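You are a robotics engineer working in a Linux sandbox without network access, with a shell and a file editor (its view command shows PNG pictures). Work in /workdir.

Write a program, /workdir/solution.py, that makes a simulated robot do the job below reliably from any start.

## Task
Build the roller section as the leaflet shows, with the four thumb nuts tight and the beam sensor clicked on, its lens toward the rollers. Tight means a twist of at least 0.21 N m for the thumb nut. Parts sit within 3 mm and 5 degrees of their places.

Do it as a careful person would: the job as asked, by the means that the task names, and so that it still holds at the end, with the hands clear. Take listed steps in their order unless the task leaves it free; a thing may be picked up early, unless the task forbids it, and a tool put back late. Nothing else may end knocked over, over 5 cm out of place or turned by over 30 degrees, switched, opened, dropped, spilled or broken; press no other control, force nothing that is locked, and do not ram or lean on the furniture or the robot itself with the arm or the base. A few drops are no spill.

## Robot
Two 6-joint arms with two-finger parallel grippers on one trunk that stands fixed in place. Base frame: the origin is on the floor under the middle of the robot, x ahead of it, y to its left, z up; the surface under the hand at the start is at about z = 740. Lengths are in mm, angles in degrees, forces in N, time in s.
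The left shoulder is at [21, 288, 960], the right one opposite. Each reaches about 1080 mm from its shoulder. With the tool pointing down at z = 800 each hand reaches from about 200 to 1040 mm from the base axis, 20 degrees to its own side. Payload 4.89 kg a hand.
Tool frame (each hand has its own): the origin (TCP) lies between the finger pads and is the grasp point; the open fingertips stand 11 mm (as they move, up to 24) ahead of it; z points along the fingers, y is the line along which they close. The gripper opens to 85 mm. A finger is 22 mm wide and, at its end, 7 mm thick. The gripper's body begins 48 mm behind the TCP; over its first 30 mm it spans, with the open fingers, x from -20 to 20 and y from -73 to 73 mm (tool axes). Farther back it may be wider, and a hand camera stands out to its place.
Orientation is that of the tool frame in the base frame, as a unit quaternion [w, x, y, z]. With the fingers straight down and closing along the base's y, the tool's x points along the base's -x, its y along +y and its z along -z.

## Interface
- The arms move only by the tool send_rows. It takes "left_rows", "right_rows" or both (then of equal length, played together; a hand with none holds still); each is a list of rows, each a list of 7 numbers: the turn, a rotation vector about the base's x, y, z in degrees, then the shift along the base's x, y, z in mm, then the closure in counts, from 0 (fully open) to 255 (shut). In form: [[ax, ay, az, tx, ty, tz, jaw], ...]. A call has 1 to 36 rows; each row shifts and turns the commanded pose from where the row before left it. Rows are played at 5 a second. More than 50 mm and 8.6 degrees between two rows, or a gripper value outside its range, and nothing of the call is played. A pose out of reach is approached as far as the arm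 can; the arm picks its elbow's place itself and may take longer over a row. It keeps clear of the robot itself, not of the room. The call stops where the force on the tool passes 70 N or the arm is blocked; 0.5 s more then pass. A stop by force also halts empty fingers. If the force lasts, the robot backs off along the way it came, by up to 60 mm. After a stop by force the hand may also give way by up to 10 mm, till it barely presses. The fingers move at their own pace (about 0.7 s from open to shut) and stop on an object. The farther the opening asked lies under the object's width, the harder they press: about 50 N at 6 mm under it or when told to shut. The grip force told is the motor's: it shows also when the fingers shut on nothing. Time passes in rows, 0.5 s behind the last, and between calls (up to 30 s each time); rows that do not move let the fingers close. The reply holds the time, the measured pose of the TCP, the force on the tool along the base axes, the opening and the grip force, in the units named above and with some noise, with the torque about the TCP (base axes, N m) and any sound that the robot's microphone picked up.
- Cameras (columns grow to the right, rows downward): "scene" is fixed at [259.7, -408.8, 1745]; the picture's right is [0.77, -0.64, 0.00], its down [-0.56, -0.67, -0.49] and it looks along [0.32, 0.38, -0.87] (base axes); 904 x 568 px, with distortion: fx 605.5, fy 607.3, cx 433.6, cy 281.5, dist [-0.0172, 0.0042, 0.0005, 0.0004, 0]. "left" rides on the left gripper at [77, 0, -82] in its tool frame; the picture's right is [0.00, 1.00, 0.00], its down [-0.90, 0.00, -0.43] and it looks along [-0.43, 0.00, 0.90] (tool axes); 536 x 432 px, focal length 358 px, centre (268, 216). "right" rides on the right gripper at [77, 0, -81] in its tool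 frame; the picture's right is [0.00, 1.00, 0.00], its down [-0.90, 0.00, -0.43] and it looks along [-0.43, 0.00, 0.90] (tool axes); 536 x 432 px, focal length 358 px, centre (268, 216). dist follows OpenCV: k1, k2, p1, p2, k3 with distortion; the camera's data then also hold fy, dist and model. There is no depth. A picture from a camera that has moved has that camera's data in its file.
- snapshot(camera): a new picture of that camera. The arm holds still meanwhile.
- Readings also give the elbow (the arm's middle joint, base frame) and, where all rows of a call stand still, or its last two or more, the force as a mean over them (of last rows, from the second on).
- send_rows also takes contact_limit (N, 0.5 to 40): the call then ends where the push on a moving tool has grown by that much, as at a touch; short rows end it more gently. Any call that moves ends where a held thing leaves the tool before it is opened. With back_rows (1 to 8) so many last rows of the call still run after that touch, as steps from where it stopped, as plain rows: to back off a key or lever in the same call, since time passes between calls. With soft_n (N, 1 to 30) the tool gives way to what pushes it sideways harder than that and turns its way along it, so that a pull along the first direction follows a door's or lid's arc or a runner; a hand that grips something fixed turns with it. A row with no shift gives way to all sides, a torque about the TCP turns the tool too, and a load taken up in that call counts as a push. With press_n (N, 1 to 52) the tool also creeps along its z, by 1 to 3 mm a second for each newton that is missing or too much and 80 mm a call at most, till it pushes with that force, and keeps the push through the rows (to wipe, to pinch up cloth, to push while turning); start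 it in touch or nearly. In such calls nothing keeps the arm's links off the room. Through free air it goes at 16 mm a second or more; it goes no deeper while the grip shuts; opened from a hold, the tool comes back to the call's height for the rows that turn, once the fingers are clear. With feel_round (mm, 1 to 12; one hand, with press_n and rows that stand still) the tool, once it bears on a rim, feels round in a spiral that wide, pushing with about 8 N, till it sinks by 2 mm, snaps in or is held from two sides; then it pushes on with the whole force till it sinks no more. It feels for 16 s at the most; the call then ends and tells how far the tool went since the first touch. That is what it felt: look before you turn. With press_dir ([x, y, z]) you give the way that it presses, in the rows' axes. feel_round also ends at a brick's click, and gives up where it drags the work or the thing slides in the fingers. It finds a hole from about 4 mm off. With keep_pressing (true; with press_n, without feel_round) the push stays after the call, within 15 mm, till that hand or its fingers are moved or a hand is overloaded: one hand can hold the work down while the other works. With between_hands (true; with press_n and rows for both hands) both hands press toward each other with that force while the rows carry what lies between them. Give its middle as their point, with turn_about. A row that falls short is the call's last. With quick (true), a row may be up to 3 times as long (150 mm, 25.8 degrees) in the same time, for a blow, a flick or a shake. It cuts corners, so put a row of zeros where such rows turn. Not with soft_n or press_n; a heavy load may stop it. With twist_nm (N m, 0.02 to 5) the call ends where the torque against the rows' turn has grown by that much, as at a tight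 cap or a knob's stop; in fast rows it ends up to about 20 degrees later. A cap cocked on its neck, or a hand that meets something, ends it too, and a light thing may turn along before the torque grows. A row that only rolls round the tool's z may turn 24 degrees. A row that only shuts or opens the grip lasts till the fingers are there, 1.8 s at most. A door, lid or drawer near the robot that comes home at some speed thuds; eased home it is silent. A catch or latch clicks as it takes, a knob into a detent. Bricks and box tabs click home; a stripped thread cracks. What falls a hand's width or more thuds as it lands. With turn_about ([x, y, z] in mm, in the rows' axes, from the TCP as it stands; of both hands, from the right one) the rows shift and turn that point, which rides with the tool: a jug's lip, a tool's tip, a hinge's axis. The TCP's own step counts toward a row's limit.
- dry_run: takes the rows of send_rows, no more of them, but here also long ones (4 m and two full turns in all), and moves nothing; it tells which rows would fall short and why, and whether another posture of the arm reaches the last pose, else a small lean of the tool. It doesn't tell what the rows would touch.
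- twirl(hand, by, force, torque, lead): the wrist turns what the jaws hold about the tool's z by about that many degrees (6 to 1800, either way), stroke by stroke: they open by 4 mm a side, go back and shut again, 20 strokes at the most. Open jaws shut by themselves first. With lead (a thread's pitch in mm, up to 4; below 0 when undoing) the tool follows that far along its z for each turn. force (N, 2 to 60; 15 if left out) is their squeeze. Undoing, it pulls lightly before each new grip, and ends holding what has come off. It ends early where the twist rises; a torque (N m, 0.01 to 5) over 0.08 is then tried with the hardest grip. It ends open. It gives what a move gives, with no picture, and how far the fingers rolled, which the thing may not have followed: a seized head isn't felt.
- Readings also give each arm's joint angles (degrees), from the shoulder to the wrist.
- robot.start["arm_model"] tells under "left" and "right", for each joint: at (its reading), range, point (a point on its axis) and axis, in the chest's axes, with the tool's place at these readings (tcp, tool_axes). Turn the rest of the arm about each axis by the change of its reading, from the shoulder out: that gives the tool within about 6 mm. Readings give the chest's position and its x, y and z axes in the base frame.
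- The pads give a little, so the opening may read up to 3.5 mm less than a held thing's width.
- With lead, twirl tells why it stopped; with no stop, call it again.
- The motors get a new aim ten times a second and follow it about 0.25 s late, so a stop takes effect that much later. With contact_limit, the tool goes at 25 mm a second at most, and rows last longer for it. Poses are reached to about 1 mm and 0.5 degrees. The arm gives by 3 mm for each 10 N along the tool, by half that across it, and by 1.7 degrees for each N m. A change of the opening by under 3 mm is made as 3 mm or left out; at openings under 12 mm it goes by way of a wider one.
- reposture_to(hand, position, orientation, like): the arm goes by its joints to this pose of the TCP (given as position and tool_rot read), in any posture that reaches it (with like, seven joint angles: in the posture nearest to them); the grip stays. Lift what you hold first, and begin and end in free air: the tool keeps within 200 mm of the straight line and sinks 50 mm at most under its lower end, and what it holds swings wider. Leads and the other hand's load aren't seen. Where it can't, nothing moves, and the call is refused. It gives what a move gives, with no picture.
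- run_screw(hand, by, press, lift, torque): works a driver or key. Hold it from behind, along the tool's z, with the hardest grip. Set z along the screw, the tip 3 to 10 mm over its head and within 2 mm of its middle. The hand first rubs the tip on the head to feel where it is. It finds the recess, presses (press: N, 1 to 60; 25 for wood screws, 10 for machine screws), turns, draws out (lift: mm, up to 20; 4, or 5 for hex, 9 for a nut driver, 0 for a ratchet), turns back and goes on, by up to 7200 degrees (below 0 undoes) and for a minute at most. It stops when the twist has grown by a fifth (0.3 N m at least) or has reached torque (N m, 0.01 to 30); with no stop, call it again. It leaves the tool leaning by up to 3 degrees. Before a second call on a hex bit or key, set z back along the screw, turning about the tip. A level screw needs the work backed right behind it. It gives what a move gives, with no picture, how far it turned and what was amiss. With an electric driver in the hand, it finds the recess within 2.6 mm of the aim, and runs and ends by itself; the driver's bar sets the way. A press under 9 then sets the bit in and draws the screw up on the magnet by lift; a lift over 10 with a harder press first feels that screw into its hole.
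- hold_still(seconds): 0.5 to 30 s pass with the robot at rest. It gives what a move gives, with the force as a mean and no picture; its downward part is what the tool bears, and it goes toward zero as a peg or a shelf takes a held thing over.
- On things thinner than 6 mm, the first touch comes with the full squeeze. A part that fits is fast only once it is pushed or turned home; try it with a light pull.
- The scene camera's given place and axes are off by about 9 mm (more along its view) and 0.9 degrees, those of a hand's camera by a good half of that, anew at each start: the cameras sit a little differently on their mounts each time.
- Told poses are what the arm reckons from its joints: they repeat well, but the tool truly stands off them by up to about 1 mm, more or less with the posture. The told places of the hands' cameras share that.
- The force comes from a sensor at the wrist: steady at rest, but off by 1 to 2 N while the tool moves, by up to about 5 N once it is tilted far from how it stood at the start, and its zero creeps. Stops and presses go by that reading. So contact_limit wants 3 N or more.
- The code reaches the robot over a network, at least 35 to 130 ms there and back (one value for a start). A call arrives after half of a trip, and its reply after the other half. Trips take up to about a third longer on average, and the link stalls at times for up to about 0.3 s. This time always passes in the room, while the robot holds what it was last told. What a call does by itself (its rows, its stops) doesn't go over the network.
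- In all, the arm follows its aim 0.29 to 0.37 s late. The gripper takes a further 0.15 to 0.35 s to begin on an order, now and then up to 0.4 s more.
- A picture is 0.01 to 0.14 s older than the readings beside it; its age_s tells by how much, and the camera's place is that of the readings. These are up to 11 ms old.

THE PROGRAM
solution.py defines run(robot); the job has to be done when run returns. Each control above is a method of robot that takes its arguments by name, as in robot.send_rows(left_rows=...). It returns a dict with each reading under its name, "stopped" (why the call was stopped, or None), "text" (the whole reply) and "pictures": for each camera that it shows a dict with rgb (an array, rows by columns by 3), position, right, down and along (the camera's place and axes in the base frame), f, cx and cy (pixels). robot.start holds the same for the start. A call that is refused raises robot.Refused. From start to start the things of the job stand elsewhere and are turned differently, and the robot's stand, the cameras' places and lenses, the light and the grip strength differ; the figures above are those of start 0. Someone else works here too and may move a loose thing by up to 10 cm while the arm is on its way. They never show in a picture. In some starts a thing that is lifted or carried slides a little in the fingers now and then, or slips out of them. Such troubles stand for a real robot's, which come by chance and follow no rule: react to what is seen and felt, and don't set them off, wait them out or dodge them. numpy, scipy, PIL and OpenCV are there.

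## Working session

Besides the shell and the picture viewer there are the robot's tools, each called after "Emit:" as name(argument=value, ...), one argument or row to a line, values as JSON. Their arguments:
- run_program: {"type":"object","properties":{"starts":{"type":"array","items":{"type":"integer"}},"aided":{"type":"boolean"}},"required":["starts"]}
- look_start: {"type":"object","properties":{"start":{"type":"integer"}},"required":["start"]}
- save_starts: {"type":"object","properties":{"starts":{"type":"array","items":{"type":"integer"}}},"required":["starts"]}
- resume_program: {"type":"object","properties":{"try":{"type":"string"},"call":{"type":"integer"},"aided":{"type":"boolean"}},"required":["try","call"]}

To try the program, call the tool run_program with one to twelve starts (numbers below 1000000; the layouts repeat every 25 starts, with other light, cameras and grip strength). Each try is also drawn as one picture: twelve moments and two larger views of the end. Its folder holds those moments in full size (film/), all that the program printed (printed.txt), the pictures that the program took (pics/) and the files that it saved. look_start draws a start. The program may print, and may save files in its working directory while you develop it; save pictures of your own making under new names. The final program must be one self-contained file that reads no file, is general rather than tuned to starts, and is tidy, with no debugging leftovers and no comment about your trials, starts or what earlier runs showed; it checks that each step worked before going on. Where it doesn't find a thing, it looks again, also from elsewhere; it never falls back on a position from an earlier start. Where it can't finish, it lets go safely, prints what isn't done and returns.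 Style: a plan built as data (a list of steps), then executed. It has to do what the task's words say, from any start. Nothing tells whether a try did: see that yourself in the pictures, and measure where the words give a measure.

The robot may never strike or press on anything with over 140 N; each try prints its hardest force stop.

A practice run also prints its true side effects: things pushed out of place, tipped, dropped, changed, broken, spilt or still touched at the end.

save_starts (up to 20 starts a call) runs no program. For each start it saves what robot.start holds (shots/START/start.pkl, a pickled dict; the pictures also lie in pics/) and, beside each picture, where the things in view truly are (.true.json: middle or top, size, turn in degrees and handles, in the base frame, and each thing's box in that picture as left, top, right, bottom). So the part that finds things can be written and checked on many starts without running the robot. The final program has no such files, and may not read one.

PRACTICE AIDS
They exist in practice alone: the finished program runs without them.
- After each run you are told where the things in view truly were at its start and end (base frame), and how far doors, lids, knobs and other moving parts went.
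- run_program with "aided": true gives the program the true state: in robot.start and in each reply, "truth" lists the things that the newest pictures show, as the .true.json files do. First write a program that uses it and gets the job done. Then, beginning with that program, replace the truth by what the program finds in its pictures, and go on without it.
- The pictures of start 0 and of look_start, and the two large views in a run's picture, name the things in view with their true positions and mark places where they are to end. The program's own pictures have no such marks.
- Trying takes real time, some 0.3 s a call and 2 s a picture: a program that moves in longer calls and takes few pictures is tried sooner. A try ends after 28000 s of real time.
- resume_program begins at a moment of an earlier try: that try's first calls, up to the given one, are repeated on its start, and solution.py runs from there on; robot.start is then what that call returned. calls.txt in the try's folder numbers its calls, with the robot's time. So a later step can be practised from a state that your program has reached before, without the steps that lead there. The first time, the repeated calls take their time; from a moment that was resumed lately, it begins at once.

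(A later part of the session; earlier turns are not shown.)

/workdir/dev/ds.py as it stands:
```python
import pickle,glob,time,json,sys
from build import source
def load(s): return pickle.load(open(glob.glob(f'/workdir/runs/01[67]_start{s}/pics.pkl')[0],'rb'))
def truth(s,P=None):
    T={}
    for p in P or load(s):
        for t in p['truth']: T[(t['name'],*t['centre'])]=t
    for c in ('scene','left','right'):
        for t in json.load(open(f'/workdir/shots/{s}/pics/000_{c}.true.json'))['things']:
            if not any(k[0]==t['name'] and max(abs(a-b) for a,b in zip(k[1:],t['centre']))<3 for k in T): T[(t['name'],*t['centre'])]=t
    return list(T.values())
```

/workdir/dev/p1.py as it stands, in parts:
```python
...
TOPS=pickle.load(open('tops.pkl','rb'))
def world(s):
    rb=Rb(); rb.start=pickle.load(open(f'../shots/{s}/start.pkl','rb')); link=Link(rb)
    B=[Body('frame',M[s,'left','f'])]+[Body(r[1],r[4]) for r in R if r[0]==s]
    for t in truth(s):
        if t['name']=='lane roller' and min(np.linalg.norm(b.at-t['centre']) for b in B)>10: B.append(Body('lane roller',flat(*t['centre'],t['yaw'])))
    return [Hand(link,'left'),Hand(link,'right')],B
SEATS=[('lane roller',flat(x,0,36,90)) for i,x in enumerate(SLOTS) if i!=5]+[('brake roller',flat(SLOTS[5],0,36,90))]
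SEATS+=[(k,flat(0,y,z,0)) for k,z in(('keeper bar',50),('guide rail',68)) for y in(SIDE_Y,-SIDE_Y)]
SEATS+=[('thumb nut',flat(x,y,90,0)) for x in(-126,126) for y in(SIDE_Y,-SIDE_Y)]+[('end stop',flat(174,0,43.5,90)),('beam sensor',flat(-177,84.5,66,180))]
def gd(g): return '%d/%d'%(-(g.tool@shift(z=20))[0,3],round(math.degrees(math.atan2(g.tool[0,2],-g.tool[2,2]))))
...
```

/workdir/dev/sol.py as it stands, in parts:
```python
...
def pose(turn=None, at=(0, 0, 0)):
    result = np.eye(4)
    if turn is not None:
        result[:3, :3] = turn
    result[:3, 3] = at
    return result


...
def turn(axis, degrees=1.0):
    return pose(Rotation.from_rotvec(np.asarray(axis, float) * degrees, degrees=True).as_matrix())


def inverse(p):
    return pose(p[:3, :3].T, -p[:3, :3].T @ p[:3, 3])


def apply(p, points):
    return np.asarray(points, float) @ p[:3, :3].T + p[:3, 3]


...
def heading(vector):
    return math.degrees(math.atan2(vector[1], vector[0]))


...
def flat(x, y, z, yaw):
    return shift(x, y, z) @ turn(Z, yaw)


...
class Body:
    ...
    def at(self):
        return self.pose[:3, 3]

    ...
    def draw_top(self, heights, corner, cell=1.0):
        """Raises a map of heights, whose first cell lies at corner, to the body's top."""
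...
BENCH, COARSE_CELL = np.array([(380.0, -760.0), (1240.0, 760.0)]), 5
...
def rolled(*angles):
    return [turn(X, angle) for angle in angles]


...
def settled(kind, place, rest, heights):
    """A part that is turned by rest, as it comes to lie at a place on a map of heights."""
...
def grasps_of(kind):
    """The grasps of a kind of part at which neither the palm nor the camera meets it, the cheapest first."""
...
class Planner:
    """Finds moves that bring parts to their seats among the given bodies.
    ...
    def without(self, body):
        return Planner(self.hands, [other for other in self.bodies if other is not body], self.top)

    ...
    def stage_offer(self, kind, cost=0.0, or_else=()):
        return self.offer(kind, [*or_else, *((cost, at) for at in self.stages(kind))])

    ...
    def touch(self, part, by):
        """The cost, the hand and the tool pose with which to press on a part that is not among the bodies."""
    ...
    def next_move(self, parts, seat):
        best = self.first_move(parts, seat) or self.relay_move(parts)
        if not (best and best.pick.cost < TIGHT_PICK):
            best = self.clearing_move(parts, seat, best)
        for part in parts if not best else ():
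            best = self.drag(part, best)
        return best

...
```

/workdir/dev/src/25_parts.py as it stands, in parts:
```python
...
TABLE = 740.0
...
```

```bash
cd /workdir/dev; cat > p2.py <<'E'
"""planner on fallen parts"""
from p1 import *
import random
def chain(H,B,bench,part,goal):
    out=[]
    for it in range(8):
        pl=Planner(H,B,bench); m=pl.next_move([part],goal)
        if not m: return out+['NONE']
        if isinstance(m,Drag): out.append('drag%.0f'%m.cost); part.pose=m.goal
        elif isinstance(m.place,Relay):
            r=m.place; i=[g is r.grasp for g in grasps_of(part.kind)].index(True)
            c,g,pl_=pl.without(part).stage_offer(part.kind)(r.hand,i)
            out.append('relay%.0f'%m.cost)
            if g is None: return out+['NOSTAGE']
            part.pose=g
        else:
            out.append('%s%.0f/%.0f'%('seat' if m.goal is goal else 'stage' if m.part is part else 'clear',m.cost,m.pick.cost)); m.part.pose=m.goal
            if m.goal is goal: return out
    return out+['LOOP']
RESTS={'thumb nut':[turn(X,180),turn(X,90)],'guide rail':rolled(90,-90,180,0),'end stop':rolled(90,-90),'lane roller':rolled(0),'keeper bar':rolled(0),'beam sensor':[turn(X,90),turn(X,180),turn(Y,90),turn(Y,-90)]}
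kind=sys.argv[1]; random.seed(int(sys.argv[3]))
for n in range(int(sys.argv[2])):
    s=random.randrange(20); H,B=world(s); F=B[0].pose
    idx=random.choice([i for i,(k,_) in enumerate(SEATS) if k==kind])
    for k,seat in SEATS[:idx]:
        c=[b for b in B if b.kind==k and b.loose]
        if c: c[0].pose=F@seat; c[0].loose=False
    part=[b for b in B if b.kind==kind and b.loose][0]; goal=F@SEATS[idx][1]
    hs=np.full((BENCH[1]-BENCH[0]).astype(int),TABLE,np.float32)
    for b in B:
        if b is not part: b.draw_top(hs,BENCH[0])
    while 1:
        t=random.random(); p=part.at*(1-t)+goal[:3,3]*t+np.random.RandomState(random.randrange(9999)).normal(0,30,3)
        y0=heading(part.pose[:3,0]); dy=(heading(goal[:3,0])-y0+90)%180-90
        rest=random.choice(RESTS[kind]); q=settled(kind,flat(p[0],p[1],TABLE,y0+t*dy+random.gauss(0,10) if part.shape.long else random.uniform(0,360)),rest,hs)
        pts=apply(q.pose,q.shape.filling); c=(pts[:,:2]-BENCH[0]).round().astype(int); touch=pts[pts[:,2]-hs[c[:,0],c[:,1]]<1.5]
        if len(touch)>2 and (touch[:,:2].min(0)<q.at[:2]+3).all() and (touch[:,:2].max(0)>q.at[:2]-3).all() and abs(q.pose[2,0])<.4+(not q.shape.long): break
    part.pose=q.pose; t0=time.time(); d=apply(inverse(F),part.at).round(); up=part.pose[2,:3].round(1)
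    print(s,kind[:5],d,up,*chain(H,B,TOPS[s],part,goal),'%.0fs'%(time.time()-t0),flush=True)
E
export OMP_NUM_THREADS=1 OPENBLAS_NUM_THREADS=1; (timeout 500 python3 p2.py 'thumb nut' 12 1;timeout 200 python3 p2.py 'end stop' 8 1) > /tmp/o1 2>&1 & (timeout 300 python3 p2.py 'guide rail' 12 1;  timeout 250 python3 p2.py 'lane roller' 10 1) > /tmp/o2 2>&1; wait; cat /tmp/o1 /tmp/o2 | sed 's/\. / /g;s/\.\]/]/g;s/  */ /g'
```

```text
4 thumb [-395 -142 34] [0 1 0] seat14/8 0s
12 thumb [ 372 -190 13] [0 1 0] stage26/1 seat7/2 1s
0 thumb [-468 -58 4] [ 0 0 -1] NONE 4s
12 thumb [-108 -152 4] [ 0 0 -1] NONE 5s
15 thumb [-316 -126 18] [0 1 0] seat7/3 0s
0 thumb [ 30 -88 86] [ 0 0 -1] stage34/9 seat6/1 2s
9 thumb [-97 98 13] [0 1 0] NONE 3s
15 thumb [ -15 -203 13] [0 1 0] stage22/0 seat6/2 1s
12 thumb [ 142 -130 13] [0 1 0] stage25/1 seat6/1 1s
16 thumb [-213 66 13] [0 1 0] stage27/1 seat6/2 1s
0 thumb [-461 -29 13] [0 1 0] seat8/2 0s
5 thumb [-189 -21 4] [ 0 0 -1] NONE 3s
4 end s [120 96 106] [-0.1 1 0 ] seat12/8 0s
16 end s [ 64 157 9] [ 0 -1 0] NONE 24s
11 end s [63 30 79] [-0.3 -1 0 ] seat11/10 0s
5 end s [249 79 44] [0.2 1 0 ] relay31 seat4/0 47s
7 end s [114 94 107] [ 0 -1 0] seat10/9 0s
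14 end s [220 160 9] [ 0 -1 0] relay32 seat5/0 31s
14 end s [192 52 50] [0.2 1 0 ] seat13/9 0s
2 end s [160 -11 95] [0 1 0] relay31 seat4/0 54s
4 guide [ 152 -199 14] [0 0 1] seat3/0 0s
6 guide [ 94 -39 52] [0.1 0 1 ] seat3/1 0s
18 guide [ 155 -220 8] [0 1 0] relay32 seat7/0 38s
6 guide [-111 -162 8] [0 1 0] relay32 seat4/0 39s
9 guide [29 12 65] [-0 0 1] seat3/0 0s
16 guide [-195 -155 14] [0 0 1] seat8/1 0s
11 guide [-172 -137 14] [0 0 1] seat7/1 0s
5 guide [-97 -55 60] [-0.1 -1 0 ] relay32 seat6/0 35s
7 guide [-128 -117 14] [ 0 0 -1] relay43 relay33 seat4/0 35s
14 guide [-27 -56 85] [ 0.2 -1 0 ] relay31 seat4/0 38s
16 guide [-171 -183 14] [0 0 1] seat8/1 0s
15 guide [-141 -176 14] [ 0 0 -1] relay34 relay33 seat4/0 42s
4 lane [-46 47 58] [0 0 1] seat4/0 0s
15 lane [-213 105 13] [0 0 1] seat3/0 0s
15 lane [-118 -9 33] [0.3 0 1 ] seat7/1 1s
14 lane [-45 4 50] [-0 -0 1] seat33/3 22s
12 lane [-112 -10 60] [ 0 -0 1] seat2/0 0s
7 lane [335 176 15] [0 0 1] seat9/2 1s
16 lane [242 -65 41] [0 0 1] seat7/0 1s
17 lane [ 218 -104 18] [ 0.1 -0 1 ] seat2/1 0s
12 lane [-177 -81 59] [0 0 1] seat5/0 0s
17 lane [ 1 61 53] [ 0.3 -0 1 ] seat5/1 0s
```

```bash
cd /workdir/dev; ls; wc -l src/*; cat src/10_head.py src/20_shapes.py src/25_parts.py
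```

```text
build.py
c1.py
c2.py
c3.py
c4.py
d1.py
d10.py
d11.py
d12.py
d13.py
d2.py
d3.py
d4.py
d5.py
d6.py
d7.py
d8.py
d9.py
dbg.py
dd.sh
ds.py
e1.py
e10.py
e11.py
e12.py
e13.py
e2.py
e3.py
e4.py
e5.py
e7.py
e8.py
e9.py
ed.py
ee.sh
f1.py
f2.py
f3.py
f4.py
f5.py
f6.py
found.pkl
geo.py
inhand.pkl
inhand2.pkl
kin.py
lg
lg.sh
lint.py
lp.py
m1.py
m2.py
m3.py
m4.py
m5.py
miss.py
mounts.pkl
p1.py
p2.py
p3.py
p4.py
pp.sh
r1.py
rect.py
resume.py
s2.py
sheet.py
showpics.py
sol.py
src
src_v1
src_v2
src_v3
t1.py
t2.py
tops.pkl
tr.py
x1.py
x10.py
x11.py
x12.py
x13.py
x14.py
x15.py
x16.py
x17.py
x2.py
x3.py
x4.py
x5.py
x6.py
x7.py
x8.py
x9.py
xb2.py
xbase.py
    81 src/10_head.py
   153 src/20_shapes.py
    74 src/25_parts.py
   224 src/30_view.py
   341 src/35_find.py
   190 src/40_hand.py
   399 src/50_plan.py
   181 src/60_cell.py
   359 src/70_work.py
   169 src/80_job.py
  2171 total
"""Builds the roller section of the leaflet with two arms and their hand cameras.

Lengths are in mm, angles in degrees, forces in N. A pose is a 4 x 4 matrix.
"""
import itertools
import math
from collections import namedtuple
from functools import cached_property, lru_cache

import cv2
import numpy as np
from scipy.spatial import cKDTree
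from scipy.spatial.transform import Rotation

X, Y, Z = np.eye(3)


# ------------------------------------------------------------------------------------ poses

def pose(turn=None, at=(0, 0, 0)):
    result = np.eye(4)
    if turn is not None:
        result[:3, :3] = turn
    result[:3, 3] = at
    return result


def shift(x=0.0, y=0.0, z=0.0):
    return pose(at=(x, y, z))


def turn(axis, degrees=1.0):
    return pose(Rotation.from_rotvec(np.asarray(axis, float) * degrees, degrees=True).as_matrix())


def inverse(p):
    return pose(p[:3, :3].T, -p[:3, :3].T @ p[:3, 3])


def apply(p, points):
    return np.asarray(points, float) @ p[:3, :3].T + p[:3, 3]


def moved(p, by):
    """The pose p shifted along the base axes."""
    return pose(p[:3, :3], p[:3, 3] + by)


def turn_vector(matrix):
    return Rotation.from_matrix(matrix[:3, :3]).as_rotvec(degrees=True)


def nudged(p, step):
    """The pose p shifted and turned along its own axes by six small amounts."""
    return p @ pose(turn(step[3:])[:3, :3], step[:3])


def offset(start, end):
    """The six amounts by which start has to be nudged to become end."""
    between = inverse(start) @ end
    return np.r_[between[:3, 3], turn_vector(between)]


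def heading(vector):
    return math.degrees(math.atan2(vector[1], vector[0]))


def unit(vector):
    return vector / (np.linalg.norm(vector, axis=-1, keepdims=True) + 1e-12)


def flat(x, y, z, yaw):
    return shift(x, y, z) @ turn(Z, yaw)


def spaced(low, high, step):
    return np.linspace(low, high, math.ceil((high - low) / step) + 1)


def ramp(values, low, high):
    return np.clip((values - low) / (high - low), 0, 1)


# ------------------------------------------------------------------------------------ shapes

class Solid:
    """A convex prism: a counter-clockwise polygon in the plane across an axis, drawn along it."""

    def __init__(self, polygon, axis, low, high, round_=False, edged=True):
        a, b, along = np.roll(np.eye(3), -(axis + 1), 0)
        polygon = np.asarray(polygon, float)
        ring = polygon[:, :1] * a + polygon[:, 1:] * b
        sides = unit(np.cross(np.roll(ring, -1, 0) - ring, along))
        self.planes = np.vstack([np.c_[sides, -(sides * ring).sum(1)], np.r_[-along, low], np.r_[along, -high]])
        self.corners = np.vstack([ring + low * along, ring + high * along])
        self.barrel = (ring.mean(0), along, np.linalg.norm(ring[0] - ring.mean(0)), low, high) if round_ else None
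        self.edges = []
        for i, (p, q) in enumerate(zip(ring, np.roll(ring, -1, 0)) if edged else ()):
            self.edges += [(p + h * along, q + h * along, sides[i], s * along) for h, s in ((low, -1), (high, 1))]
            if not round_:
                self.edges.append((p + low * along, p + high * along, sides[i], sides[i - 1]))


def box(x, y, z, edged=True):
    return Solid([(x[0], y[0]), (x[1], y[0]), (x[1], y[1]), (x[0], y[1])], 2, *z, edged=edged)


def circle(middle, radius, count=20):
    angles = np.arange(count) * 2 * math.pi / count
    return np.asarray(middle, float) + radius * np.c_[np.cos(angles), np.sin(angles)]


def cylinder(middle, radius, axis, low, high):
    return Solid(circle(middle, radius), axis, low, high, round_=True)


def mark(polygon, axis, level, facing):
    """The edges of a hole or a patch on a face."""
    a, b, along = np.roll(np.eye(3), -(axis + 1), 0)
    ring = np.asarray(polygon, float) @ np.array([a, b]) + level * along
    return [(p, q, facing * along, facing * along) for p, q in zip(ring, np.roll(ring, -1, 0))]


class Shape:
    """A union of solids, with points along its edges and points at which it shines."""

    def __init__(self, solids, marks=(), spacing=3.0, shiny=()):
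        self.solids, self.spacing, self.shiny = solids, spacing, np.reshape(shiny, (-1, 3))
        self.corners = np.vstack([s.corners for s in solids])
        self.low, self.high = self.corners.min(0), self.corners.max(0)
        self.long = self.high[0] > 40
        self.spheres = [(s.corners.mean(0), np.linalg.norm(s.corners - s.corners.mean(0), axis=1).max())
                        for s in solids]
        rows = [self.dotted(*edge) for s in solids for edge in s.edges]
        dots = np.vstack(rows) if rows else np.zeros((0, 12))
        across = unit(dots[:, 6:9] - dots[:, 9:12])
        rise = unit(dots[:, 6:9] + dots[:, 9:12])
        buried = np.any([self.depth(dots[:, :3] + 0.3 * way) > -0.02 for way in (across, -across, rise)], 0)
        self.dots = np.vstack([dots[~buried]] + [self.dotted(*edge) for edge in marks])

    @cached_property
    def filling(self):
        """Points throughout the shape, out to its faces."""
        points = np.array(list(itertools.product(*(spaced(*span, 4) for span in zip(self.low, self.high)))))
        return points[self.depth(points) > -0.3]

    def dotted(self, p, q, face, other_face):
        count = max(1, int(np.linalg.norm(q - p) / self.spacing))
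        points = p + ((np.arange(count) + 0.5) / count)[:, None] * (q - p)
        return np.c_[points, np.tile(np.r_[unit(q - p), face, other_face], (count, 1))]

    def depth(self, points, within=np.inf):
        """How deep the points lie in the shape; outside, about minus their distance."""
        best = np.full(len(points), -min(within, 1e3))
        for solid, (middle, radius) in zip(self.solids, self.spheres):
            near = np.flatnonzero(((points - middle) ** 2).sum(1) < (radius + within) ** 2)
            if len(near):
                inside = -(points[near] @ solid.planes[:, :3].T + solid.planes[:, 3]).max(1)
                best[near] = np.maximum(best[near], inside)
        return best

    def hides(self, eye, points, shrink=0.25):
        """Which of the points cannot be seen from the eye."""
        hidden = np.zeros(len(points), bool)
        rays = points - eye
        ways = unit(rays)
        for solid, (middle, radius) in zip(self.solids, self.spheres):
            to_middle = middle - eye
            near = np.flatnonzero(to_middle @ to_middle - (ways @ to_middle) ** 2 < (radius + abs(shrink)) ** 2)
            if len(near):
                slope = rays[near] @ solid.planes[:, :3].T + 1e-9
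                meet = -(solid.planes[:, :3] @ eye + solid.planes[:, 3] + shrink) / slope
                enter = np.where(slope < 0, meet, 0).max(1)
                leave = np.where(slope > 0, meet, 1).min(1)
                hidden[near] |= enter < leave
        return hidden

    def outline(self, eye):
        """Visible edge points, their directions and, for those on a silhouette, the way out of it."""
        rows = [self.dots]
        for solid in self.solids:
            if solid.barrel and solid.edges:
                middle, along, radius, low, high = solid.barrel
                toward = eye - middle - along * ((eye - middle) @ along)
                share = radius / max(np.linalg.norm(toward), radius * 1.01)
                for side in (-1, 1):
                    out = share * unit(toward) + side * math.sqrt(1 - share ** 2) * np.cross(along, unit(toward))
                    foot = middle + radius * out
                    rows.append(self.dotted(foot + low * along, foot + high * along,
                                            out + unit(toward), out - unit(toward)))
        dots = np.vstack(rows)
        facing = np.stack([((eye - dots[:, :3]) * dots[:, k:k + 3]).sum(1) > 0 for k in (6, 9)])
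        dots, rim = dots[facing.any(0)], (facing.sum(0) == 1)[facing.any(0)]
        seen = ~self.hides(eye, dots[:, :3])
        return dots[seen, :3], dots[seen, 3:6], ((dots[:, 6:9] + dots[:, 9:12]) * rim[:, None])[seen]


FIXTURES = ('frame', 'tray', 'leaflet')


class Body:
    """A shape at a pose."""

    def __init__(self, kind, at, shape=None):
        self.kind, self.pose, self.shape = kind, at, shape or SHAPES[kind]
        self.loose, self.trust = kind not in FIXTURES, 1.0

    @property
    def at(self):
        return self.pose[:3, 3]

    @property
    def radius(self):
        """How far the body extends from its origin, as seen from above."""
        return np.linalg.norm(self.shape.corners @ self.pose[:2, :3].T, axis=1).max()

    def hides(self, eye, points, shrink=0.25):
        back = inverse(self.pose)
        return self.shape.hides(apply(back, eye), apply(back, points), shrink)

    def draw_top(self, heights, corner, cell=1.0):
        """Raises a map of heights, whose first cell lies at corner, to the body's top."""
        back = inverse(self.pose)
        for solid in self.shape.solids:
            spots = (apply(self.pose, solid.corners)[:, :2] - corner) / cell
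            i, j = np.maximum(np.ceil(spots.min(0)), 0).astype(int)
            k, m = np.minimum(np.floor(spots.max(0)) + 1, heights.shape).astype(int)
            if i < k and j < m:
                x, y = corner[0] + cell * np.arange(i, k)[:, None], corner[1] + cell * np.arange(j, m)
                top, bottom = np.inf, -np.inf
                for a, b, c, d in solid.planes @ back:
                    level = -(a * x + b * y + d) / (c if abs(c) > 1e-6 else 1e-6)
                    top, bottom = (top, np.maximum(bottom, level)) if c < -1e-6 else (np.minimum(top, level), bottom)
                np.maximum(heights[i:k, j:m], np.where(top > bottom, top, -np.inf), out=heights[i:k, j:m])


# ------------------------------------------------------------------------------------ the parts
# The frame's x runs from the sensor's end to the end stop, its y toward the sensor's side, and
# its origin lies on the table. Every other part has its origin in its middle and x along itself.

TABLE = 740.0
SLOTS = [-147.0 + 42 * i for i in range(8)]
SIDE_Y, SIDE_TOP, SLOT_FLOOR = 84.5, 46.0, 32.0
STUD_X, STUD_TOP = 126.0, 97.4
STOP_X, STOP_FLOOR = 174.0, 16.0
PEG_X, PEG_TOP = -177.0, 58.0
LENS = [(0, 13, 6), (0, 13, 9), (-3, 13, 7), (3, 13, 7)]


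def frame_shape():
    solids = []
    gaps = [(x - 4.3, x + 4.3) for x in SLOTS] + [(STOP_X - 3.45, STOP_X + 3.45)]
    ends = [-190] + [x for gap in gaps for x in gap] + [190]
    for y in (-SIDE_Y, SIDE_Y):
        across = (y - 8, y + 8)
        solids.append(box((-190, 190), across, (4, STOP_FLOOR)))
        solids.append(box((-190, gaps[-1][0]), across, (STOP_FLOOR, SLOT_FLOOR)))
        for a, b in zip(ends[::2], ends[1::2]):
            cut_a, cut_b = (2 if abs(x) < 190 else 0.01 for x in (a, b))
            tooth = [(STOP_FLOOR, a), (SIDE_TOP - cut_a, a), (SIDE_TOP, a + cut_a),
                     (SIDE_TOP, b - cut_b), (SIDE_TOP - cut_b, b), (STOP_FLOOR, b)]
            solids.append(Solid(tooth, 1, *across))
        solids += [cylinder((x, y), radius, 2, *z) for x in (-STUD_X, STUD_X)
                   for radius, z in ((3, (SIDE_TOP, STUD_TOP - 1.5)), (2.1, (STUD_TOP - 1.5, STUD_TOP)))]
    solids += [box((x - 15, x + 15), (8 - SIDE_Y, SIDE_Y - 8), (4, 12)) for x in (-160, 0, 160)]
    solids.append(box((PEG_X - 4, PEG_X + 4), (SIDE_Y - 4, SIDE_Y + 4), (SIDE_TOP, PEG_TOP)))
    return Shape(solids, spacing=4.0)


def roller_shape():
    steps = ((12.5, 71.3), (10.4, 75), (4, 88.5))
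    return Shape([cylinder((0, 0), radius, 0, -half, half) for radius, half in steps], spacing=2.0,
                 shiny=[(side * x, 0, 0) for x in (80, 82, 84, 86) for side in (-1, 1)])


def holes(level):
    return [edge for x in (-STUD_X, STUD_X) for edge in mark(circle((x, 0), 3.8), 2, level, 1)]


def nut_shape():
    corners = circle((0, 0), 1, 16) * np.tile([12.4, 14.0], 8)[:, None]
    lobes = [Solid(corners[(i + np.array([0, 1, 2, 8, 9, 10])) % 16], 2, -3.3, 7) for i in (0, 2, 4, 6)]
    hub, bush = cylinder((0, 0), 7.4, 2, -7.3, -3.3), Solid(circle((0, 0), 2, 4), 2, -8, 8, edged=False)
    rings = [mark(circle((0, 0), radius), 2, 8 * side, side) for radius in (5.15, 2.9) for side in (-1, 1)]
    return Shape([*lobes, hub, bush], sum(rings, []), spacing=1.5, shiny=[(x, y, 8) for x, y in circle((0, 0), 4, 8)])


def sensor_shape():
    socket = mark([(-4.3, -4.3), (4.3, -4.3), (4.3, 4.3), (-4.3, 4.3)], 2, -19.5, -1)
    return Shape([box((-10.5, 10.5), (-12.5, 12.5), (-19.5, 19.5))], socket, spacing=1.5)


ROLLER_CAPS = Shape([box(x, (-9, 9), (0, 1)) for x in ((-76, -71.5), (71.5, 76))])
ROLLER_GLEAM = Shape([box((-70, 70), (-6, 6), (0, 1))])
NUT_BUSH = Shape([cylinder((0, 0), 5.2, 2, 0, 1)])
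SHAPES = {
    'frame': frame_shape(),
    'lane roller': roller_shape(),
    'brake roller': roller_shape(),
    'keeper bar': Shape([box((-160, 160), (-8, 8), (-4, 4))], holes(4)),
    'guide rail': Shape([box((-160, 160), (-8, 8), (0, 14))]
                        + [box((x - 12, x + 12), (-8, 8), (-14, 0)) for x in (-STUD_X, STUD_X)], holes(14)),
    'thumb nut': nut_shape(),
    'end stop': Shape([box((-74, 74), (-9, 9), (-27.5, 27.5)), box((-91, 91), (-3, 3), (-27.5, 16))]),
    'beam sensor': sensor_shape(),
    'tray': Shape([box((-90, 90), (-100, 100), (0, 4.5))] + [box(x, (-100, 100), (4.5, 28)) for x in ((-90, -78), (78, 90))]),
    'leaflet': Shape([Solid([(0, 0), (187, 0), (146, 258)], 0, -210, 210)], spacing=8.0),
}
```

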